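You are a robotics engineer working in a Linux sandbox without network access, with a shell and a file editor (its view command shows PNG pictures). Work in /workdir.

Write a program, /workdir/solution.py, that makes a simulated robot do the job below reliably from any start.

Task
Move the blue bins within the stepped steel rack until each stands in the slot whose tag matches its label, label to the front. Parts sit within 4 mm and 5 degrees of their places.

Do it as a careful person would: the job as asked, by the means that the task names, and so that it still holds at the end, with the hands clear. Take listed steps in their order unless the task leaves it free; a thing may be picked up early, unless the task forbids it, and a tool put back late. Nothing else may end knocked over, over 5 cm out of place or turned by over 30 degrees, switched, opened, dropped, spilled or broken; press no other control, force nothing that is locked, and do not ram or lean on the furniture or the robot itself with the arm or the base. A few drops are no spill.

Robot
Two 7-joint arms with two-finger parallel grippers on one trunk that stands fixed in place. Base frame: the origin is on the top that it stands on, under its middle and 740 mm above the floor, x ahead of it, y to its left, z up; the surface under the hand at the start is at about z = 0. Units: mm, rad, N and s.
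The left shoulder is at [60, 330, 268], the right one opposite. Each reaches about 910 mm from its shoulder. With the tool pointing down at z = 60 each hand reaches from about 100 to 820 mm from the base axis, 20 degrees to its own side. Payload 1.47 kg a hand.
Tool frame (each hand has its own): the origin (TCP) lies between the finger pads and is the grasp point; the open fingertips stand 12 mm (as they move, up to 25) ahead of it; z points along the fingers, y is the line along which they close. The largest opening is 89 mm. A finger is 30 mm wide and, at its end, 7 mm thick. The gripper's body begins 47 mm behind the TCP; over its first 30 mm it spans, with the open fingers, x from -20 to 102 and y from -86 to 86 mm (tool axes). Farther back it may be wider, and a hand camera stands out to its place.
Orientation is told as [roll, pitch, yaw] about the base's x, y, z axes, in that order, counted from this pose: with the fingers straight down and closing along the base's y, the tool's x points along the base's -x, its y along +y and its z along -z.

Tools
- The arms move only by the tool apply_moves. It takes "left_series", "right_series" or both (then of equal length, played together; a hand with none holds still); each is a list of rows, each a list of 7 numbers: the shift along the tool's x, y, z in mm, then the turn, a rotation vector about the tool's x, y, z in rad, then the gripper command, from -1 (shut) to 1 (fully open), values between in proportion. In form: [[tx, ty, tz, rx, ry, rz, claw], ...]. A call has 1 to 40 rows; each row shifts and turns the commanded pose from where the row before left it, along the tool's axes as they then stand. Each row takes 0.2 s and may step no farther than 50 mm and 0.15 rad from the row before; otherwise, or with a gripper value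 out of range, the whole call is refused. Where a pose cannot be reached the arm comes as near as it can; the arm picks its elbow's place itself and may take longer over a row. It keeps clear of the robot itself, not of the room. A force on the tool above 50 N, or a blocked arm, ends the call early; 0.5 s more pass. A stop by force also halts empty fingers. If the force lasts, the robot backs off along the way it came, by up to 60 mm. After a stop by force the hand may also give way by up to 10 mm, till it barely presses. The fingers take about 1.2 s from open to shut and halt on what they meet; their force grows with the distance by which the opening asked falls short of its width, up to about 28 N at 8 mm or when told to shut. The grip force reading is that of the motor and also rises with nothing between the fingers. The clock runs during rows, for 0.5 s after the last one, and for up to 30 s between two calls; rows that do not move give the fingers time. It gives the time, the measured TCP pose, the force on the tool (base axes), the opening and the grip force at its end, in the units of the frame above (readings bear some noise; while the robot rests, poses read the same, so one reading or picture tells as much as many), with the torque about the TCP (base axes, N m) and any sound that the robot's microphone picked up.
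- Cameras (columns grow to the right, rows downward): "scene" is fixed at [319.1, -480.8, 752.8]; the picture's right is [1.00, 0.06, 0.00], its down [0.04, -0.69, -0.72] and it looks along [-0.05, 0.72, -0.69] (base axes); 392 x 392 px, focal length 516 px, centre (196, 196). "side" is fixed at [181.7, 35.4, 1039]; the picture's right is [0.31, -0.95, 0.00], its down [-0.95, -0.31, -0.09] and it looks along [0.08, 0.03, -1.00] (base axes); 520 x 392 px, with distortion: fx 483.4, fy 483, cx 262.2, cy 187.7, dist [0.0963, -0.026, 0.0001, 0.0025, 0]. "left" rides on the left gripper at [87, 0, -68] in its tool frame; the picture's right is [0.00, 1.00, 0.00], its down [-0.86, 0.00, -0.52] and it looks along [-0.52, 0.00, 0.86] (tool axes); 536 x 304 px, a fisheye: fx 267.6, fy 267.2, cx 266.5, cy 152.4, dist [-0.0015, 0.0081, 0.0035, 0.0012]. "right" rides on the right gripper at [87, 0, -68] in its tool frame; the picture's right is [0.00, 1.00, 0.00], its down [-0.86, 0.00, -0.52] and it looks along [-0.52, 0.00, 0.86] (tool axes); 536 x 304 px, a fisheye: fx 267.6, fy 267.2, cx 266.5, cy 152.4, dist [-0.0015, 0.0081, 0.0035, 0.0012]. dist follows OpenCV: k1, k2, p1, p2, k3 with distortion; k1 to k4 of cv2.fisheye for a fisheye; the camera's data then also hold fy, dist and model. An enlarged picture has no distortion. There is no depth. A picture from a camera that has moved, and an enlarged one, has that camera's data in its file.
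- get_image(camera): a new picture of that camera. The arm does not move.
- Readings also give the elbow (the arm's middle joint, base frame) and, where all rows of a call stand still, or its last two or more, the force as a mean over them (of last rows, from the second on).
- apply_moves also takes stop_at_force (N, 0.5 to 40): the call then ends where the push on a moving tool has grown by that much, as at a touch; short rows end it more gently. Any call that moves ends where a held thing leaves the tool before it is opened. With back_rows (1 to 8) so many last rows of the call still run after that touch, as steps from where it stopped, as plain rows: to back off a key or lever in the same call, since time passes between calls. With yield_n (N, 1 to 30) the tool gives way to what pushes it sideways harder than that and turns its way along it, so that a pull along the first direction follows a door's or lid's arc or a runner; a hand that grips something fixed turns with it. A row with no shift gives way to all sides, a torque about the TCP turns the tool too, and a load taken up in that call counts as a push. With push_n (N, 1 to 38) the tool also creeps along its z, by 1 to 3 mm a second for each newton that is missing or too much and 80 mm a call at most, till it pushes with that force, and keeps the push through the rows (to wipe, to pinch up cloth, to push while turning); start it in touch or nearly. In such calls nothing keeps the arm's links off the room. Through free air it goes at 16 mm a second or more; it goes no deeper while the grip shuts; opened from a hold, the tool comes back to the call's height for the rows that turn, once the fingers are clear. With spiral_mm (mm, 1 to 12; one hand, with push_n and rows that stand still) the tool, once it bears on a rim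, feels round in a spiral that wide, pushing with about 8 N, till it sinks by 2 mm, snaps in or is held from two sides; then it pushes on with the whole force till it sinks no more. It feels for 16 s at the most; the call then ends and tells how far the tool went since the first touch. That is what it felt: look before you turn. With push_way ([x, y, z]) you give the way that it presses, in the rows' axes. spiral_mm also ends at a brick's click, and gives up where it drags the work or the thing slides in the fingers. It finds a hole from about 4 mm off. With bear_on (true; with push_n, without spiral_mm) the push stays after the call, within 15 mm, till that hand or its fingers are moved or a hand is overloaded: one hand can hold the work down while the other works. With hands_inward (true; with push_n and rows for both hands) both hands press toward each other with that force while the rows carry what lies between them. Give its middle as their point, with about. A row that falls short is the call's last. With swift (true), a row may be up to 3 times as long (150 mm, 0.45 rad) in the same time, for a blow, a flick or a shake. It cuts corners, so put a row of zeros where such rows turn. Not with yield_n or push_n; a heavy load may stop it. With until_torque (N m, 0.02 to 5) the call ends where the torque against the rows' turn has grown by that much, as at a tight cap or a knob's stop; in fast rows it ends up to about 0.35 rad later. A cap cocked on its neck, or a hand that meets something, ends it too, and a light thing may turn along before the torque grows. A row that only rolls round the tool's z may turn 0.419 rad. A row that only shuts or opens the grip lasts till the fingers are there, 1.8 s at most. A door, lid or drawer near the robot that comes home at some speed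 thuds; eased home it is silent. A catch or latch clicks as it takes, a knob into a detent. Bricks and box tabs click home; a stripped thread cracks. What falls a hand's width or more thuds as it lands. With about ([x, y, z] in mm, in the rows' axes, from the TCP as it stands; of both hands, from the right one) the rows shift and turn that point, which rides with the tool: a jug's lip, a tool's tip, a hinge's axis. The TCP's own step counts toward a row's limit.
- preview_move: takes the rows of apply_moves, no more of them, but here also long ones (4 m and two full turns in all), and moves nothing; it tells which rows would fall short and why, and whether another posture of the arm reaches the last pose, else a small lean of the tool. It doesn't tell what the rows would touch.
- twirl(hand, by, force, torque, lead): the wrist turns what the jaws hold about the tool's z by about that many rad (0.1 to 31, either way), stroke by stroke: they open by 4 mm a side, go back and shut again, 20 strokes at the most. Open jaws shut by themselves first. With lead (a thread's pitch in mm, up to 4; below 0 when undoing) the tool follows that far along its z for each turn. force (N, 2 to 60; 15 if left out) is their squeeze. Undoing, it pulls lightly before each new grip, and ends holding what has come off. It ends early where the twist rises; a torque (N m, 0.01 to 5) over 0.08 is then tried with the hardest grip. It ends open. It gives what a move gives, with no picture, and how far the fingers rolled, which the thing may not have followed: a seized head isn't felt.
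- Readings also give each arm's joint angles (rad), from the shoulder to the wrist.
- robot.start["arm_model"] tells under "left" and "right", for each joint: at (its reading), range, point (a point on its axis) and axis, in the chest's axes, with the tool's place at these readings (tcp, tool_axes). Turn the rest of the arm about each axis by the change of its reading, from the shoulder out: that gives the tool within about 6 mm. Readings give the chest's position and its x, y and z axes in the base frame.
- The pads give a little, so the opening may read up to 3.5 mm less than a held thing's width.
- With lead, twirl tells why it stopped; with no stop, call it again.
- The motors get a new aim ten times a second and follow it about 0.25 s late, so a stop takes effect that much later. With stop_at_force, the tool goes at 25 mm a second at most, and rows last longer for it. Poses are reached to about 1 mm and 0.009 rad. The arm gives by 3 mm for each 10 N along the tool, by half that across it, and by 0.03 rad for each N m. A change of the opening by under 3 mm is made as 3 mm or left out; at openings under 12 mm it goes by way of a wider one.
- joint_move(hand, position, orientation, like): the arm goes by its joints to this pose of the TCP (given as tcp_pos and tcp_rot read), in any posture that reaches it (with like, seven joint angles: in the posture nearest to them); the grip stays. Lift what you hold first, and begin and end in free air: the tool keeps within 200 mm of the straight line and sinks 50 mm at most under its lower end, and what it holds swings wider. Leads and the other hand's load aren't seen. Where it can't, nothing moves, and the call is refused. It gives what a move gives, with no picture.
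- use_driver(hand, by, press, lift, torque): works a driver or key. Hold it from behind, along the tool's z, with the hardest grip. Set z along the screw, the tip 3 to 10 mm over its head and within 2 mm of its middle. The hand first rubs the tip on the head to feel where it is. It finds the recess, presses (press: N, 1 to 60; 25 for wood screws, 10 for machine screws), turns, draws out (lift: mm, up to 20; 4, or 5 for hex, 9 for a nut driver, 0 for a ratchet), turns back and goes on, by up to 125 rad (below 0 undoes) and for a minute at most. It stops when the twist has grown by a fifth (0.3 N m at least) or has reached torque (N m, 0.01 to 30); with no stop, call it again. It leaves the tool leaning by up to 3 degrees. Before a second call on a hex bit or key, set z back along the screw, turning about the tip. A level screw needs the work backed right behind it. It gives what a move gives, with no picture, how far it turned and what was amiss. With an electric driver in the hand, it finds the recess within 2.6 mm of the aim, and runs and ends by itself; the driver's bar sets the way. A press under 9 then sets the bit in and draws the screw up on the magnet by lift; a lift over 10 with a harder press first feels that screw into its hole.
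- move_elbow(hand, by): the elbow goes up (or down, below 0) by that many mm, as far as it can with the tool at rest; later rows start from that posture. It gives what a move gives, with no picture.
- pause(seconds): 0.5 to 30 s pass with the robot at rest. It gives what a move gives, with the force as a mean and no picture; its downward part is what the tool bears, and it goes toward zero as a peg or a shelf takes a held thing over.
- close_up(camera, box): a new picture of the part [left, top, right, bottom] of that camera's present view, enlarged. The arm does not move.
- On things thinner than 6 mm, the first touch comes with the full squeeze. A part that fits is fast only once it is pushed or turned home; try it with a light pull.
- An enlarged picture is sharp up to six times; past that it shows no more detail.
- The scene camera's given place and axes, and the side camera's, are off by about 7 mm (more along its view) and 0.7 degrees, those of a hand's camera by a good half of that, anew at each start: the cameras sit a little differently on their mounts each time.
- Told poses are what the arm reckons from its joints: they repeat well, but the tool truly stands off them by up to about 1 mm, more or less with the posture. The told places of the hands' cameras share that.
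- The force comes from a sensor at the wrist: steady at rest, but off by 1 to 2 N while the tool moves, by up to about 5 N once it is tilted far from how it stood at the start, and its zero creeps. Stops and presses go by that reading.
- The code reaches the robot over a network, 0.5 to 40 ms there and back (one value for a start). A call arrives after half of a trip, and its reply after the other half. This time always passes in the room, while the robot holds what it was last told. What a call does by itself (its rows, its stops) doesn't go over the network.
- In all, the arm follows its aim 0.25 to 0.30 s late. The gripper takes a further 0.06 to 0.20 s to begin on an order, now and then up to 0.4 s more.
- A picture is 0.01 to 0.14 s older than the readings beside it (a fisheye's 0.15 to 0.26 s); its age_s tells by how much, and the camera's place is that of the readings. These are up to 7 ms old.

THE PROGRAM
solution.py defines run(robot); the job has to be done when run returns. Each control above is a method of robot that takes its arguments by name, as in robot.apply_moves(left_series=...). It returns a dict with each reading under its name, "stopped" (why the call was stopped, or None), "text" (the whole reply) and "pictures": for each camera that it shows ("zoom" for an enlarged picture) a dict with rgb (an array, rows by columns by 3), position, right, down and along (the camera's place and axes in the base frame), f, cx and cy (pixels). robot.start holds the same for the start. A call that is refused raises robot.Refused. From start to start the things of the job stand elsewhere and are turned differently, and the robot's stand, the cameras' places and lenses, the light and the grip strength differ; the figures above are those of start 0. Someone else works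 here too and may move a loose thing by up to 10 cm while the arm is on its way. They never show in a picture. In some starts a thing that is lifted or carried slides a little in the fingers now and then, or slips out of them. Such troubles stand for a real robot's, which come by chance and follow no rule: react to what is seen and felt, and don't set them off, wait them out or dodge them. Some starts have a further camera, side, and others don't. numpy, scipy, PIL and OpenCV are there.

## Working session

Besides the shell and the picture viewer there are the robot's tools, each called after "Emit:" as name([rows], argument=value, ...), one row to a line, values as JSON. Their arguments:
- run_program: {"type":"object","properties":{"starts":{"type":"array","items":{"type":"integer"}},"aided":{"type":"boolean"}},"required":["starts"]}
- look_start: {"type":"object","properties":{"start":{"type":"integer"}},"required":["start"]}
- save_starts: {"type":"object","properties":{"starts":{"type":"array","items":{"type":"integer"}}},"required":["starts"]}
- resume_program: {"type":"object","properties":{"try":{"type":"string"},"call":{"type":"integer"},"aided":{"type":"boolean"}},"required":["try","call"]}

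Start 0 reads:
time_s: 0.0
left_tcp_pos: [338.0, 431.2, 414.2]
left_tcp_rot: [0.0, 0.0, 0.0]
left_ft_force: [0.0, 0.0, 0.0]
left_moment: [0.0, 0.0, 0.0]
left_gripper_width: 88.7
left_finger_force: 0.1
left_joint angles: [-0.855, -0.604, 0.314, 2.011, 0.178, 1.71, 2.571]
left_elbow: [-9.8, 225.3, 537.0]
right_tcp_pos: [384.0, 75.5, 381.0]
right_tcp_rot: [0.0, 0.0, 0.0]
right_ft_force: [0.0, 0.0, 0.0]
right_moment: [0.0, 0.0, 0.0]
right_gripper_width: 88.7
right_finger_force: 0.1
right_joint angles: [0.799, 0.169, 0.113, 1.395, -0.019, 1.578, -2.232]
right_elbow: [126.0, -254.0, 548.0]
chest position: [-0.0, -0.1, 267.9]
chest axes: [[1.0, -0.0002, 0.0], [0.0002, 1.0, 0.0], [0.0, 0.0, 1.0]]
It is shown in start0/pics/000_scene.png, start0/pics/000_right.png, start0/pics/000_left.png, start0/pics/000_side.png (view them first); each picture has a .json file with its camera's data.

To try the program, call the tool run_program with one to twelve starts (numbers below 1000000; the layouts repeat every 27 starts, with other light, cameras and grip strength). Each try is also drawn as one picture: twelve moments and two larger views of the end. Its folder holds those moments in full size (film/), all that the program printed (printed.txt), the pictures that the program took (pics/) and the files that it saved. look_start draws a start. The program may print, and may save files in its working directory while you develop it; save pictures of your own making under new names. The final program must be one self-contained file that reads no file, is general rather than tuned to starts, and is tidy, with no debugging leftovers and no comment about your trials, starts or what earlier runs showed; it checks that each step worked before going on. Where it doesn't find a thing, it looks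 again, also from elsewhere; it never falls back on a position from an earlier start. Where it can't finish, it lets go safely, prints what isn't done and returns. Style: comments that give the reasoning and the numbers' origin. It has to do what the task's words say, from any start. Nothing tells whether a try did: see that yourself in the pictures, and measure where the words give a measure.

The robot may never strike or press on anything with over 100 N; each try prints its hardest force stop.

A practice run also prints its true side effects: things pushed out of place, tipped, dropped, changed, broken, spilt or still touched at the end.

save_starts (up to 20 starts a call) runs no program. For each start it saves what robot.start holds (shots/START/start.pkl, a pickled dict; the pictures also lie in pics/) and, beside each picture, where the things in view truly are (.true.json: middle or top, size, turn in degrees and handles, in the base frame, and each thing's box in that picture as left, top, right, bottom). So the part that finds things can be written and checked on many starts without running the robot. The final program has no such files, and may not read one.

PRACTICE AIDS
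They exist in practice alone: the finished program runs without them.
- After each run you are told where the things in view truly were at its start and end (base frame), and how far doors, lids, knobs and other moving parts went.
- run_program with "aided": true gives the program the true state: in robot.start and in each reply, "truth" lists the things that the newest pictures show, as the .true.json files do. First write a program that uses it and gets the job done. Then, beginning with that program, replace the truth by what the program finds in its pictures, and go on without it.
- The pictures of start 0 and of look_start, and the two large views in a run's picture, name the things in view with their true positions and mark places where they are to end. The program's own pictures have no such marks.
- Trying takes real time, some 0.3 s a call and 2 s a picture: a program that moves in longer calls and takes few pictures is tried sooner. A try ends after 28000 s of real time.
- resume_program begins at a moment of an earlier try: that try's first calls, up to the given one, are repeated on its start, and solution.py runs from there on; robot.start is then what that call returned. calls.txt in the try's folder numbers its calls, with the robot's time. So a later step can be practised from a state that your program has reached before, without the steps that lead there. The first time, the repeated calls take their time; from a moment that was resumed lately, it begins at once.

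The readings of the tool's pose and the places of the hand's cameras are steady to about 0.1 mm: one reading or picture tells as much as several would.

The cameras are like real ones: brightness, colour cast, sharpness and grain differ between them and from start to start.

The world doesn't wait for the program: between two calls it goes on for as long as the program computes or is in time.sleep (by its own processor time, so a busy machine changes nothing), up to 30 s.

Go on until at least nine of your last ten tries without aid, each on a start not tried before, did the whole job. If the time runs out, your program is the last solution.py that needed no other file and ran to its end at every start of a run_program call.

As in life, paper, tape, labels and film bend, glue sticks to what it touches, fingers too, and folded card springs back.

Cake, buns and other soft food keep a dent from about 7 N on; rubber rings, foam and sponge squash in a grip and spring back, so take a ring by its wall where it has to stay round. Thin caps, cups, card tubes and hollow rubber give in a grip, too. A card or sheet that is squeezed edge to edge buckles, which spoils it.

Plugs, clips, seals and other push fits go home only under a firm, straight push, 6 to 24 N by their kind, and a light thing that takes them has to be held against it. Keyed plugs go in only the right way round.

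```bash
cd /workdir; ls -laR . | head -50; cat start0/pics/*.json; nproc; python3 -c "import cv2,scipy,numpy;print(cv2.__version__,scipy.__version__,numpy.__version__)"
```

```text
.:
total 16
drwxr-xr-x  4 agent agent 4096 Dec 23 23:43 .
drwxr-xr-x 22 root  root  4096 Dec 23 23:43 ..
drwxr-xr-x  2 agent agent 4096 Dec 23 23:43 pics
drwxr-xr-x  3 agent agent 4096 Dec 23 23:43 start0

./pics:
total 8
drwxr-xr-x 2 agent agent 4096 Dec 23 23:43 .
drwxr-xr-x 4 agent agent 4096 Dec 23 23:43 ..

./start0:
total 12
drwxr-xr-x 3 agent agent 4096 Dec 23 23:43 .
drwxr-xr-x 4 agent agent 4096 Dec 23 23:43 ..
drwxr-xr-x 2 agent agent 4096 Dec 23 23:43 pics

./start0/pics:
total 1052
drwxr-xr-x 2 agent agent   4096 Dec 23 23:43 .
drwxr-xr-x 3 agent agent   4096 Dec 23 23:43 ..
-rw-r--r-- 1 agent agent    269 Jan  1  1970 000_left.json
-rw-r--r-- 1 agent agent 249782 Jan  1  1970 000_left.png
-rw-r--r-- 1 agent agent    267 Jan  1  1970 000_right.json
-rw-r--r-- 1 agent agent 229897 Jan  1  1970 000_right.png
-rw-r--r-- 1 agent agent    193 Jan  1  1970 000_scene.json
-rw-r--r-- 1 agent agent 232097 Jan  1  1970 000_scene.png
-rw-r--r-- 1 agent agent    272 Jan  1  1970 000_side.json
-rw-r--r-- 1 agent agent 332234 Jan  1  1970 000_side.png
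{"position": [251.9, 432.1, 482.1], "right": [-0.0006, 1.0, 0.0023], "down": [0.8564, -0.0007, 0.5163], "along": [0.5163, 0.0023, -0.8564], "f": 267.6, "cx": 266.5, "cy": 152.4, "fy": 267.2, "dist": [-0.0015, 0.0081, 0.0035, 0.0012], "model": "fisheye", "age_s": 0.177}{"position": [297.1, 75.6, 448.2], "right": [-0.0011, 1.0, 0.0017], "down": [0.8563, 0.0001, 0.5166], "along": [0.5166, 0.0021, -0.8563], "f": 267.6, "cx": 266.5, "cy": 152.4, "fy": 267.2, "dist": [-0.0015, 0.0081, 0.0035, 0.0012], "model": "fisheye", "age_s": 0.225}{"position": [319.1, -480.8, 752.8], "right": [0.998, 0.0639, 0.0], "down": [0.0441, -0.6884, -0.724], "along": [-0.0463, 0.7225, -0.6898], "f": 516.1, "cx": 196.0, "cy": 196.0, "age_s": 0.019}{"position": [181.7, 35.4, 1039.0], "right": [0.3126, -0.9499, 0.0], "down": [-0.9463, -0.3114, -0.0868], "along": [0.0825, 0.0271, -0.9962], "f": 483.4, "cx": 262.2, "cy": 187.7, "fy": 483.0, "dist": [0.0963, -0.026, 0.0001, 0.0025, 0], "model": "radial", "age_s": 0.035}2
4.12.0 1.16.1 2.3.5
```

View /workdir/start0/pics/000_scene.png

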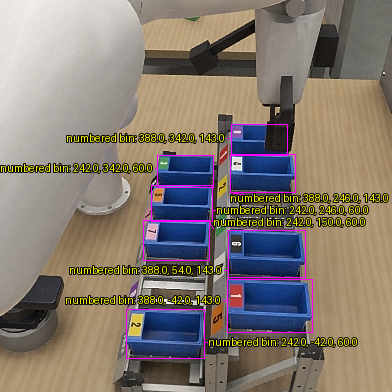

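View /workdir/start0/pics/000_right.png

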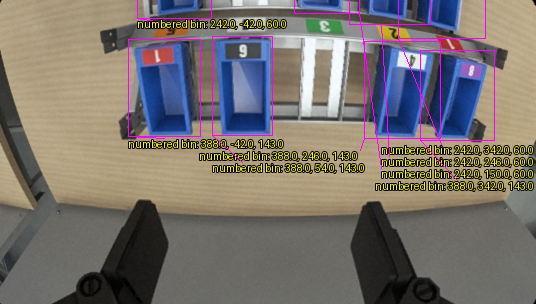

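View /workdir/start0/pics/000_left.png

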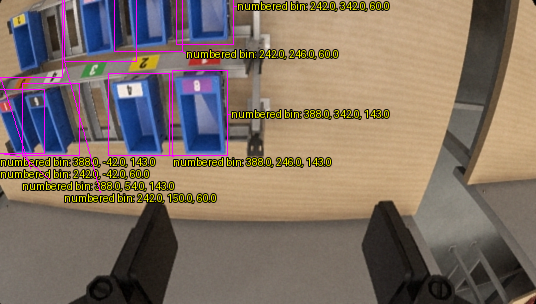

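View /workdir/start0/pics/000_side.png

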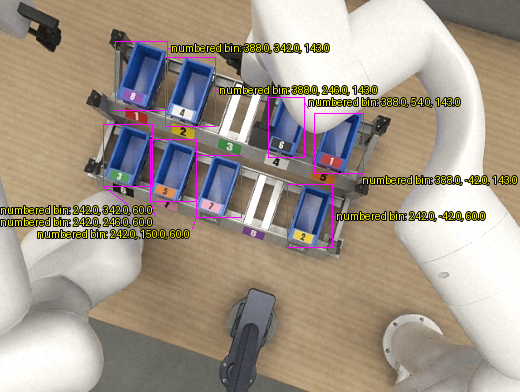

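Emit:
save_starts(starts=[0,1,2,3,4,5,6,7,8,9,10,11,12,13,14,15,16,17,18,19])

```text
shots/0: start.pkl, pics/000_scene.true.json, pics/000_right.true.json, pics/000_left.true.json, pics/000_side.true.json
shots/1: start.pkl, pics/000_scene.true.json, pics/000_right.true.json, pics/000_left.true.json, pics/000_side.true.json
shots/2: start.pkl, pics/000_scene.true.json, pics/000_right.true.json, pics/000_left.true.json, pics/000_side.true.json
shots/3: start.pkl, pics/000_scene.true.json, pics/000_right.true.json, pics/000_left.true.json, pics/000_side.true.json
shots/4: start.pkl, pics/000_scene.true.json, pics/000_right.true.json, pics/000_left.true.json, pics/000_side.true.json
shots/5: start.pkl, pics/000_scene.true.json, pics/000_right.true.json, pics/000_left.true.json, pics/000_side.true.json
shots/6: start.pkl, pics/000_scene.true.json, pics/000_right.true.json, pics/000_left.true.json, pics/000_side.true.json
shots/7: start.pkl, pics/000_scene.true.json, pics/000_right.true.json, pics/000_left.true.json, pics/000_side.true.json
shots/8: start.pkl, pics/000_scene.true.json, pics/000_right.true.json, pics/000_left.true.json, pics/000_side.true.json
shots/9: start.pkl, pics/000_scene.true.json, pics/000_right.true.json, pics/000_left.true.json, pics/000_side.true.json
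shots/10: start.pkl, pics/000_scene.true.json, pics/000_right.true.json, pics/000_left.true.json, pics/000_side.true.json
shots/11: start.pkl, pics/000_scene.true.json, pics/000_right.true.json, pics/000_left.true.json, pics/000_side.true.json
shots/12: start.pkl, pics/000_scene.true.json, pics/000_right.true.json, pics/000_left.true.json, pics/000_side.true.json
shots/13: start.pkl, pics/000_scene.true.json, pics/000_right.true.json, pics/000_left.true.json, pics/000_side.true.json
shots/14: start.pkl, pics/000_scene.true.json, pics/000_right.true.json, pics/000_left.true.json, pics/000_side.true.json
shots/15: start.pkl, pics/000_scene.true.json, pics/000_right.true.json, pics/000_left.true.json, pics/000_side.true.json
shots/16: start.pkl, pics/000_scene.true.json, pics/000_right.true.json, pics/000_left.true.json, pics/000_side.true.json
shots/17: start.pkl, pics/000_scene.true.json, pics/000_right.true.json, pics/000_left.true.json, pics/000_side.true.json
shots/18: start.pkl, pics/000_scene.true.json, pics/000_right.true.json, pics/000_left.true.json, pics/000_side.true.json
shots/19: start.pkl, pics/000_scene.true.json, pics/000_right.true.json, pics/000_left.true.json, pics/000_side.true.json
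```

Emit:
look_start(start=1)

```text
time_s: 0.0
left_tcp_pos: [338.8, 195.7, 395.4]
left_tcp_rot: [0.0, 0.002, 0.0]
left_ft_force: [0.0, 0.0, 0.0]
left_moment: [0.0, 0.0, 0.0]
left_gripper_width: 88.7
left_finger_force: 0.0
left_joint angles: [1.185, -0.634, -0.468, 2.042, -0.272, 1.679, -2.372]
left_elbow: [30.9, 464.9, 532.0]
right_tcp_pos: [378.2, -101.4, 320.1]
right_tcp_rot: [-0.002, 0.0, 0.004]
right_ft_force: [0.0, 0.0, 0.0]
right_moment: [0.0, 0.0, 0.0]
right_gripper_width: 88.7
right_finger_force: 0.1
right_joint angles: [0.939, -0.309, -0.269, 2.08, -0.084, 1.361, -2.445]
right_elbow: [47.0, -371.2, 563.0]
chest position: [-0.1, -0.1, 268.1]
chest axes: [[1.0, -0.0002, 0.0], [0.0002, 1.0, 0.0], [0.0, 0.0, 1.0]]
pictures: runs/002_start1/pics/000_scene.png, runs/002_start1/pics/000_right.png, runs/002_start1/pics/000_left.png, runs/002_start1/pics/000_side.png
```

```bash
cd /workdir; ls -R shots/0 runs; cat shots/0/pics/000_side.true.json; python3 -c "
import pickle
d=pickle.load(open('shots/0/start.pkl','rb'))
for k,v in d.items():
    if k=='pictures':
        for c,p in v.items(): print(c,{a:(b if a!='rgb' else b.shape) for a,b in p.items()})
    else: print(k,v)
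"
```

```text
runs:
002_start1

runs/002_start1:
pics

runs/002_start1/pics:
000_left.json
000_left.png
000_right.json
000_right.png
000_scene.json
000_scene.png
000_side.json
000_side.png

shots/0:
pics
start.pkl

shots/0/pics:
000_left.json
000_left.png
000_left.true.json
000_right.json
000_right.png
000_right.true.json
000_scene.json
000_scene.png
000_scene.true.json
000_side.json
000_side.png
000_side.true.json
{"time_s": 0.0, "things": [{"name": "numbered bin", "centre": [388.0, -42.0, 143.0], "size": [58.0, 112.0, 50.0], "yaw": -90.0, "tilt": 0, "foot_top_z": [118.0, 168.0], "box": [314, 113, 363, 173]}, {"name": "numbered bin", "centre": [242.0, -42.0, 60.0], "size": [58.0, 112.0, 50.0], "yaw": -90.0, "tilt": 0, "foot_top_z": [35.0, 85.0], "box": [287, 184, 332, 247]}, {"name": "numbered bin", "centre": [242.0, 342.0, 60.0], "size": [58.0, 112.0, 50.0], "yaw": -90.0, "tilt": 0, "foot_top_z": [35.0, 85.0], "box": [103, 124, 152, 186]}, {"name": "numbered bin", "centre": [388.0, 246.0, 143.0], "size": [58.0, 112.0, 50.0], "yaw": -90.0, "tilt": 0, "foot_top_z": [118.0, 168.0], "box": [165, 57, 215, 126]}, {"name": "numbered bin", "centre": [242.0, 246.0, 60.0], "size": [58.0, 112.0, 50.0], "yaw": -90.0, "tilt": 0, "foot_top_z": [35.0, 85.0], "box": [150, 139, 196, 201]}, {"name": "numbered bin", "centre": [388.0, 54.0, 143.0], "size": [58.0, 112.0, 50.0], "yaw": -90.0, "tilt": 0, "foot_top_z": [118.0, 168.0], "box": [268, 97, 304, 157]}, {"name": "numbered bin", "centre": [242.0, 150.0, 60.0], "size": [58.0, 112.0, 50.0], "yaw": -90.0, "tilt": 0, "foot_top_z": [35.0, 85.0], "box": [196, 155, 241, 217]}, {"name": "numbered bin", "centre": [388.0, 342.0, 143.0], "size": [58.0, 112.0, 50.0], "yaw": -90.0, "tilt": 0, "foot_top_z": [118.0, 168.0], "box": [115, 41, 167, 110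]}]}stopped None
text time_s: 0.0
left_tcp_pos: [338.0, 431.2, 414.2]
left_tcp_rot: [0.0, 0.0, 0.0]
left_ft_force: [0.0, 0.0, 0.0]
left_moment: [0.0, 0.0, 0.0]
left_gripper_width: 88.7
left_finger_force: 0.1
left_joint angles: [-0.855, -0.604, 0.314, 2.011, 0.178, 1.71, 2.571]
left_elbow: [-9.8, 225.3, 537.0]
right_tcp_pos: [384.0, 75.5, 381.0]
right_tcp_rot: [0.0, 0.0, 0.0]
right_ft_force: [0.0, 0.0, 0.0]
right_moment: [0.0, 0.0, 0.0]
right_gripper_width: 88.7
right_finger_force: 0.1
right_joint angles: [0.799, 0.169, 0.113, 1.395, -0.019, 1.578, -2.232]
right_elbow: [126.0, -254.0, 548.0]
chest position: [-0.0, -0.1, 267.9]
chest axes: [[1.0, -0.0002, 0.0], [0.0002, 1.0, 0.0], [0.0, 0.0, 1.0]]
time_s 0.0
left_tcp_pos [338.0, 431.2, 414.2]
left_tcp_rot [0.0, 0.0, 0.0]
left_ft_force [0.0, 0.0, 0.0]
left_moment [0.0, 0.0, 0.0]
left_gripper_width 88.7
left_finger_force 0.1
left_joint angles [-0.855, -0.604, 0.314, 2.011, 0.178, 1.71, 2.571]
left_elbow [-9.8, 225.3, 537.0]
right_tcp_pos [384.0, 75.5, 381.0]
right_tcp_rot [0.0, 0.0, 0.0]
right_ft_force [0.0, 0.0, 0.0]
right_moment [0.0, 0.0, 0.0]
right_gripper_width 88.7
right_finger_force 0.1
right_joint angles [0.799, 0.169, 0.113, 1.395, -0.019, 1.578, -2.232]
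right_elbow [126.0, -254.0, 548.0]
chest position [-0.0, -0.1, 267.9]
chest axes [[1.0, -0.0002, 0.0], [0.0002, 1.0, 0.0], [0.0, 0.0, 1.0]]
scene {'position': array([ 319.1, -480.8,  752.8]), 'right': array([0.998 , 0.0639, 0.    ]), 'down': array([ 0.0441, -0.6884, -0.724 ]), 'along': array([-0.0463,  0.7225, -0.6898]), 'f': 516.1, 'cx': 196.0, 'cy': 196.0, 'age_s': 0.019, 'rgb': (392, 392, 3)}
right {'position': array([297.1,  75.6, 448.2]), 'right': array([-0.0011,  1.    ,  0.0017]), 'down': array([8.563e-01, 1.000e-04, 5.166e-01]), 'along': array([ 0.5166,  0.0021, -0.8563]), 'f': 267.6, 'cx': 266.5, 'cy': 152.4, 'fy': 267.2, 'dist': array([-0.0015,  0.0081,  0.0035,  0.0012]), 'model': 'fisheye', 'age_s': 0.225, 'rgb': (304, 536, 3)}
left {'position': array([251.9, 432.1, 482.1]), 'right': array([-6.0e-04,  1.0e+00,  2.3e-03]), 'down': array([ 8.564e-01, -7.000e-04,  5.163e-01]), 'along': array([ 0.5163,  0.0023, -0.8564]), 'f': 267.6, 'cx': 266.5, 'cy': 152.4, 'fy': 267.2, 'dist': array([-0.0015,  0.0081,  0.0035,  0.0012]), 'model': 'fisheye', 'age_s': 0.177, 'rgb': (304, 536, 3)}
side {'position': array([ 181.7,   35.4, 1039. ]), 'right': array([ 0.3126, -0.9499,  0.    ]), 'down': array([-0.9463, -0.3114, -0.0868]), 'along': array([ 0.0825,  0.0271, -0.9962]), 'f': 483.4, 'cx': 262.2, 'cy': 187.7, 'fy': 483.0, 'dist': array([ 0.0963, -0.026 ,  0.0001,  0.0025,  0.    ]), 'model': 'radial', 'age_s': 0.035, 'rgb': (392, 520, 3)}
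arm_model {'left': {'at': [-0.85591, -0.60476, 0.31346, 2.00975, 0.17767, 1.71077, 2.57087], 'range': [[-3.05433, 3.05433], [-2.02458, 2.05949], [-3.05433, 3.05433], [-0.05236, 3.15905], [-3.05433, 3.05433], [-1.65806, 3.10669], [-3.05433, 3.05433]], 'point': [[60.0, 330.0, 0.0], [60.0, 330.0, 0.0], [-49.2, 204.2, 241.1], [-10.0, 224.6, 269.5], [273.9, 390.4, 392.9], [273.9, 390.4, 392.9], [337.9, 431.4, 295.9]], 'axis': [[0.0, 0.0, -1.0], [-0.7552, 0.6555, 0.0], [0.3727, 0.4293, -0.8227], [-0.5521, 0.8152, 0.1753], [-0.8336, -0.5345, -0.1398], [-0.5398, 0.8418, 0.0003], [0.0, -0.0004, 1.0]], 'slides': [False, False, False, False, False, False, False], 'tcp': [337.9, 431.5, 146.1], 'tool_axes': [[-1.0, 0.0005, 0.0], [0.0005, 1.0, 0.0004], [0.0, 0.0004, -1.0]]}, 'right': {'at': [0.79884, 0.17, 0.11275, 1.39522, -0.0192, 1.57725, -2.23193], 'range': [[-3.05433, 3.05433], [-2.02458, 2.05949], [-3.05433, 3.05433], [-0.05236, 3.15905], [-3.05433, 3.05433], [-1.65806, 3.10669], [-3.05433, 3.05433]], 'point': [[60.0, -330.0, 0.0], [60.0, -330.0, 0.0], [94.6, -294.5, 288.8], [126.2, -253.5, 280.0], [337.3, 15.6, 359.7], [337.3, 15.6, 359.7], [383.9, 75.6, 262.7]], 'axis': [[0.0, 0.0, 1.0], [-0.7166, 0.6975, 0.0], [0.118, 0.1213, 0.9856], [-0.7894, 0.6136, 0.0191], [0.6137, 0.7895, 0.0066], [-0.7895, 0.6138, -0.0002], [0.0003, 0.0, -1.0]], 'slides': [False, False, False, False, False, False, False], 'tcp': [384.0, 75.6, 112.9], 'tool_axes': [[-1.0, -0.0003, -0.0003], [-0.0003, 1.0, 0.0], [0.0003, 0.0, -1.0]]}}
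```

View /workdir/runs/002_start1/pics/000_side.png

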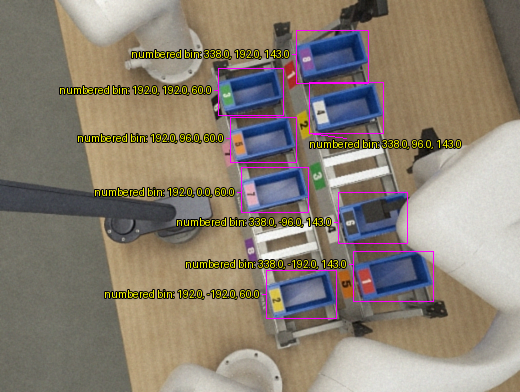

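Emit:
save_starts(starts=[20,21,22,23,24,25,26,27,28,29,30,31,32,33,34,35,36,37,38,39])

```text
shots/20: start.pkl, pics/000_scene.true.json, pics/000_right.true.json, pics/000_left.true.json, pics/000_side.true.json
shots/21: start.pkl, pics/000_scene.true.json, pics/000_right.true.json, pics/000_left.true.json, pics/000_side.true.json
shots/22: start.pkl, pics/000_scene.true.json, pics/000_right.true.json, pics/000_left.true.json, pics/000_side.true.json
shots/23: start.pkl, pics/000_scene.true.json, pics/000_right.true.json, pics/000_left.true.json, pics/000_side.true.json
shots/24: start.pkl, pics/000_scene.true.json, pics/000_right.true.json, pics/000_left.true.json, pics/000_side.true.json
shots/25: start.pkl, pics/000_scene.true.json, pics/000_right.true.json, pics/000_left.true.json, pics/000_side.true.json
shots/26: start.pkl, pics/000_scene.true.json, pics/000_right.true.json, pics/000_left.true.json, pics/000_side.true.json
shots/27: start.pkl, pics/000_scene.true.json, pics/000_right.true.json, pics/000_left.true.json, pics/000_side.true.json
shots/28: start.pkl, pics/000_scene.true.json, pics/000_right.true.json, pics/000_left.true.json, pics/000_side.true.json
shots/29: start.pkl, pics/000_scene.true.json, pics/000_right.true.json, pics/000_left.true.json, pics/000_side.true.json
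shots/30: start.pkl, pics/000_scene.true.json, pics/000_right.true.json, pics/000_left.true.json, pics/000_side.true.json
shots/31: start.pkl, pics/000_scene.true.json, pics/000_right.true.json, pics/000_left.true.json, pics/000_side.true.json
shots/32: start.pkl, pics/000_scene.true.json, pics/000_right.true.json, pics/000_left.true.json, pics/000_side.true.json
shots/33: start.pkl, pics/000_scene.true.json, pics/000_right.true.json, pics/000_left.true.json, pics/000_side.true.json
shots/34: start.pkl, pics/000_scene.true.json, pics/000_right.true.json, pics/000_left.true.json, pics/000_side.true.json
shots/35: start.pkl, pics/000_scene.true.json, pics/000_right.true.json, pics/000_left.true.json, pics/000_side.true.json
shots/36: start.pkl, pics/000_scene.true.json, pics/000_right.true.json, pics/000_left.true.json, pics/000_side.true.json
shots/37: start.pkl, pics/000_scene.true.json, pics/000_right.true.json, pics/000_left.true.json, pics/000_side.true.json
shots/38: start.pkl, pics/000_scene.true.json, pics/000_right.true.json, pics/000_left.true.json, pics/000_side.true.json
shots/39: start.pkl, pics/000_scene.true.json, pics/000_right.true.json, pics/000_left.true.json, pics/000_side.true.json
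```

```bash
cd /workdir; cat > survey.py <<'E'
import pickle,json,glob,numpy as np,cv2
for s in range(40):
    d=pickle.load(open(f'shots/{s}/start.pkl','rb'))
    th={}
    for f in glob.glob(f'shots/{s}/pics/*.true.json'):
        for t in json.load(open(f))['things']:
            th[(t['name'],tuple(t.get('centre',t.get('top',[]))))]=t
    b=[t for t in th.values() if t['name']=='numbered bin']
    c=np.array([t['centre'] for t in b])
    print(s,list(d['pictures']),len(b),c.min(0),c.max(0),set(t['yaw'] for t in b),set(tuple(t['size']) for t in b),[k for k in th if k[0]!='numbered bin'],d['left_tcp_pos'],d['right_tcp_pos'],d['chest position'],d['arm_model']['left']['point'][0])
E
python3 survey.py
```

```text
0 ['scene', 'right', 'left', 'side'] 8 [242. -42.  60.] [388. 342. 143.] {-90.0} {(58.0, 112.0, 50.0)} [] [338.0, 431.2, 414.2] [384.0, 75.5, 381.0] [-0.0, -0.1, 267.9] [60.0, 330.0, 0.0]
1 ['scene', 'right', 'left', 'side'] 8 [ 192. -192.   60.] [338. 192. 143.] {-90.0} {(58.0, 112.0, 50.0)} [] [338.8, 195.7, 395.4] [378.2, -101.4, 320.1] [-0.1, -0.1, 268.1] [60.0, 330.0, 0.0]
2 ['scene', 'right', 'left', 'side'] 8 [ 242. -142.   60.] [388. 242. 143.] {-90.0} {(58.0, 112.0, 50.0)} [] [321.3, 223.8, 370.4] [514.0, -55.3, 352.0] [-0.0, 0.1, 268.0] [60.0, 330.0, 0.0]
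3 ['scene', 'right', 'left', 'side'] 8 [242. -42.  60.] [388. 342. 143.] {-90.0} {(58.0, 112.0, 50.0)} [] [414.0, 522.3, 351.6] [317.3, 48.8, 416.7] [0.0, 0.1, 268.2] [60.0, 330.0, 0.0]
4 ['scene', 'right', 'left', 'side'] 8 [ 192. -192.   60.] [338. 192. 143.] {-90.0} {(58.0, 112.0, 50.0)} [] [344.4, 187.0, 403.5] [380.8, -90.2, 384.2] [-0.1, 0.1, 268.1] [60.0, 330.0, 0.0]
5 ['scene', 'right', 'left', 'side'] 8 [ 242. -142.   60.] [388. 242. 143.] {-90.0} {(58.0, 112.0, 50.0)} [] [451.8, 400.8, 315.2] [382.2, -84.9, 342.1] [-0.3, 0.0, 268.0] [60.0, 330.0, 0.0]
6 ['scene', 'right', 'left', 'side'] 8 [242. -42.  60.] [388. 342. 143.] {-90.0} {(58.0, 112.0, 50.0)} [] [377.5, 517.4, 343.7] [386.1, 63.3, 327.7] [-0.0, -0.1, 268.0] [60.0, 330.0, 0.0]
7 ['scene', 'right', 'left', 'side'] 8 [ 192. -192.   60.] [338. 192. 143.] {-90.0} {(58.0, 112.0, 50.0)} [] [390.2, 247.8, 314.0] [363.1, -147.8, 395.0] [0.2, -0.0, 268.0] [60.0, 330.0, 0.0]
8 ['scene', 'right', 'left', 'side'] 8 [ 242. -142.   60.] [388. 242. 143.] {-90.0} {(58.0, 112.0, 50.0)} [] [360.3, 291.2, 317.9] [383.3, -79.6, 328.7] [-0.2, 0.0, 267.8] [60.0, 330.0, 0.0]
9 ['scene', 'right', 'left', 'side'] 8 [242. -42.  60.] [388. 342. 143.] {-90.0} {(58.0, 112.0, 50.0)} [] [421.7, 507.2, 338.6] [391.3, 23.2, 415.0] [-0.1, -0.1, 268.0] [60.0, 330.0, 0.0]
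10 ['scene', 'right', 'left', 'side'] 8 [ 192. -192.   60.] [338. 192. 143.] {-90.0} {(58.0, 112.0, 50.0)} [] [344.8, 185.5, 345.2] [359.8, -153.7, 322.6] [-0.1, -0.1, 268.1] [60.0, 330.0, 0.0]
11 ['scene', 'right', 'left', 'side'] 8 [ 242. -142.   60.] [388. 242. 143.] {-90.0} {(58.0, 112.0, 50.0)} [] [375.0, 271.4, 326.3] [380.1, -93.6, 384.6] [-0.1, 0.1, 268.0] [60.0, 330.0, 0.0]
12 ['scene', 'right', 'left', 'side'] 8 [242. -42.  60.] [388. 342. 143.] {-90.0} {(58.0, 112.0, 50.0)} [] [336.7, 430.2, 350.1] [462.6, 14.8, 338.0] [0.2, -0.1, 268.0] [60.0, 330.0, 0.0]
13 ['scene', 'right', 'left', 'side'] 8 [ 192. -192.   60.] [338. 192. 143.] {-90.0} {(58.0, 112.0, 50.0)} [] [359.7, 155.2, 415.3] [375.4, -112.2, 331.7] [-0.1, 0.0, 268.0] [60.0, 330.0, 0.0]
14 ['scene', 'right', 'left', 'side'] 8 [ 242. -142.   60.] [388. 242. 143.] {-90.0} {(58.0, 112.0, 50.0)} [] [290.6, 262.6, 409.4] [316.4, -51.2, 391.3] [0.1, 0.2, 268.1] [60.0, 330.0, 0.0]
15 ['scene', 'right', 'left', 'side'] 8 [242. -42.  60.] [388. 342. 143.] {-90.0} {(58.0, 112.0, 50.0)} [] [348.5, 400.0, 353.0] [315.9, 52.3, 373.0] [0.1, 0.1, 267.8] [60.0, 330.0, 0.0]
16 ['scene', 'right', 'left', 'side'] 8 [ 192. -192.   60.] [338. 192. 143.] {-90.0} {(58.0, 112.0, 50.0)} [] [355.9, 162.4, 371.0] [373.4, -118.0, 333.9] [-0.0, -0.1, 267.9] [60.0, 330.0, 0.0]
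17 ['scene', 'right', 'left', 'side'] 8 [ 242. -142.   60.] [388. 242. 143.] {-90.0} {(58.0, 112.0, 50.0)} [] [350.1, 302.9, 333.5] [317.7, -40.1, 385.3] [0.1, -0.0, 267.9] [60.0, 330.0, 0.0]
18 ['scene', 'right', 'left', 'side'] 8 [ 192. -192.   60.] [338. 192. 143.] {-90.0} {(58.0, 112.0, 50.0)} [] [389.2, 250.8, 347.7] [372.2, -122.7, 381.5] [0.1, 0.0, 268.1] [60.0, 330.0, 0.0]
19 ['scene', 'right', 'left', 'side'] 8 [ 242. -142.   60.] [388. 242. 143.] {-90.0} {(58.0, 112.0, 50.0)} [] [412.2, 306.4, 414.0] [382.9, -81.1, 413.5] [0.1, 0.1, 267.9] [60.0, 330.0, 0.0]
20 ['scene', 'right', 'left', 'side'] 8 [ 192. -192.   60.] [338. 192. 143.] {-90.0} {(58.0, 112.0, 50.0)} [] [394.6, 242.2, 366.8] [377.0, -106.7, 411.9] [-0.0, 0.1, 268.1] [60.0, 330.0, 0.0]
21 ['scene', 'right', 'left', 'side'] 8 [ 242. -142.   60.] [388. 242. 143.] {-90.0} {(58.0, 112.0, 50.0)} [] [344.2, 309.1, 335.2] [318.7, -29.8, 412.1] [-0.2, -0.2, 268.0] [60.0, 330.0, 0.0]
22 ['scene', 'right', 'left', 'side'] 8 [ 192. -192.   60.] [338. 192. 143.] {-90.0} {(58.0, 112.0, 50.0)} [] [387.7, 251.9, 321.6] [374.2, -114.2, 345.0] [0.0, 0.1, 267.8] [60.0, 330.0, 0.0]
23 ['scene', 'right', 'left', 'side'] 8 [ 242. -142.   60.] [388. 242. 143.] {-90.0} {(58.0, 112.0, 50.0)} [] [410.5, 371.1, 313.0] [389.9, -35.3, 337.4] [0.0, 0.0, 268.2] [60.0, 330.0, 0.0]
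24 ['scene', 'right', 'left', 'side'] 8 [ 192. -192.   60.] [338. 192. 143.] {-90.0} {(58.0, 112.0, 50.0)} [] [403.7, 226.2, 329.1] [358.7, -157.3, 362.6] [0.1, -0.0, 267.9] [60.0, 330.0, 0.0]
25 ['scene', 'right', 'left', 'side'] 8 [ 242. -142.   60.] [388. 242. 143.] {-90.0} {(58.0, 112.0, 50.0)} [] [379.5, 264.9, 382.9] [380.0, -93.0, 369.8] [0.1, -0.1, 268.1] [60.0, 330.0, 0.0]
26 ['scene', 'right', 'left', 'side'] 8 [ 242. -142.   60.] [388. 242. 143.] {-90.0} {(58.0, 112.0, 50.0)} [] [302.1, 249.9, 412.4] [461.9, -28.3, 364.2] [-0.1, -0.1, 268.2] [60.0, 330.0, 0.0]
27 ['scene', 'right', 'left', 'side'] 8 [242. -42.  60.] [388. 342. 143.] {-90.0} {(58.0, 112.0, 50.0)} [] [360.4, 461.6, 357.1] [461.5, 32.3, 338.3] [-0.0, -0.1, 268.1] [60.0, 330.0, 0.0]
28 ['scene', 'right', 'left', 'side'] 8 [ 192. -192.   60.] [338. 192. 143.] {-90.0} {(58.0, 112.0, 50.0)} [] [341.5, 191.6, 365.9] [363.1, -145.7, 317.9] [-0.1, 0.0, 267.9] [60.0, 330.0, 0.0]
29 ['scene', 'right', 'left', 'side'] 8 [ 242. -142.   60.] [388. 242. 143.] {-90.0} {(58.0, 112.0, 50.0)} [] [303.8, 248.3, 398.9] [388.6, -48.5, 337.2] [0.1, -0.0, 267.8] [60.0, 330.0, 0.0]
30 ['scene', 'right', 'left', 'side'] 8 [242. -42.  60.] [388. 342. 143.] {-90.0} {(58.0, 112.0, 50.0)} [] [328.6, 394.5, 387.4] [462.3, 23.9, 307.4] [-0.1, 0.0, 267.9] [60.0, 330.0, 0.0]
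31 ['scene', 'right', 'left', 'side'] 8 [ 192. -192.   60.] [338. 192. 143.] {-90.0} {(58.0, 112.0, 50.0)} [] [334.6, 203.3, 411.4] [362.7, -147.6, 309.2] [-0.1, -0.2, 268.0] [60.0, 330.0, 0.0]
32 ['scene', 'right', 'left', 'side'] 8 [ 242. -142.   60.] [388. 242. 143.] {-90.0} {(58.0, 112.0, 50.0)} [] [371.5, 275.5, 376.0] [379.0, -98.5, 338.4] [0.0, -0.1, 268.0] [60.0, 330.0, 0.0]
33 ['scene', 'right', 'left', 'side'] 8 [242. -42.  60.] [388. 342. 143.] {-90.0} {(58.0, 112.0, 50.0)} [] [334.4, 484.3, 403.9] [318.0, 37.1, 399.2] [0.0, 0.1, 268.2] [60.0, 330.0, 0.0]
34 ['scene', 'right', 'left', 'side'] 8 [ 192. -192.   60.] [338. 192. 143.] {-90.0} {(58.0, 112.0, 50.0)} [] [343.3, 188.1, 389.5] [372.9, -119.0, 356.9] [0.1, 0.1, 268.1] [60.0, 330.0, 0.0]
35 ['scene', 'right', 'left', 'side'] 8 [ 242. -142.   60.] [388. 242. 143.] {-90.0} {(58.0, 112.0, 50.0)} [] [375.0, 271.4, 363.0] [319.5, -25.8, 388.6] [0.2, 0.1, 268.1] [60.0, 330.0, 0.0]
36 ['scene', 'right', 'left', 'side'] 8 [242. -42.  60.] [388. 342. 143.] {-90.0} {(58.0, 112.0, 50.0)} [] [420.3, 443.8, 320.6] [318.5, 34.0, 407.3] [0.1, 0.0, 268.1] [60.0, 330.0, 0.0]
37 ['scene', 'right', 'left', 'side'] 8 [ 192. -192.   60.] [338. 192. 143.] {-90.0} {(58.0, 112.0, 50.0)} [] [360.3, 152.5, 379.4] [359.3, -155.0, 359.4] [0.1, -0.0, 267.9] [60.0, 330.0, 0.0]
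38 ['scene', 'right', 'left', 'side'] 8 [ 242. -142.   60.] [388. 242. 143.] {-90.0} {(58.0, 112.0, 50.0)} [] [279.5, 665.1, 340.6] [317.6, -43.6, 382.2] [0.0, -0.1, 268.1] [60.0, 330.0, 0.0]
39 ['scene', 'right', 'left', 'side'] 8 [242. -42.  60.] [388. 342. 143.] {-90.0} {(58.0, 112.0, 50.0)} [] [362.1, 528.2, 336.5] [462.6, 10.2, 335.2] [0.1, 0.0, 268.1] [60.0, 330.0, 0.0]
```

```bash
cd /workdir; mkdir -p v; cat > mont.py <<'E'
import pickle,numpy as np,cv2,sys
def mont(ims,cols):
    h=max(i.shape[0] for i in ims);w=max(i.shape[1] for i in ims)
    rows=(len(ims)+cols-1)//cols
    o=np.zeros((rows*h,cols*w,3),np.uint8)
    for k,i in enumerate(ims):
        o[k//cols*h:k//cols*h+i.shape[0],k%cols*w:k%cols*w+i.shape[1]]=i
    return o
if __name__=='__main__':
  for cam,ss,name in [('side',range(0,12),'a'),('side',range(12,24),'b'),('scene',range(0,12),'c')]:
    ims=[pickle.load(open(f'shots/{s}/start.pkl','rb'))['pictures'][cam]['rgb'] for s in ss]
    cv2.imwrite(f'v/m{name}.png',mont(ims,4)[:,:,::-1])
E
python3 mont.py
```

```text
(no output)
```

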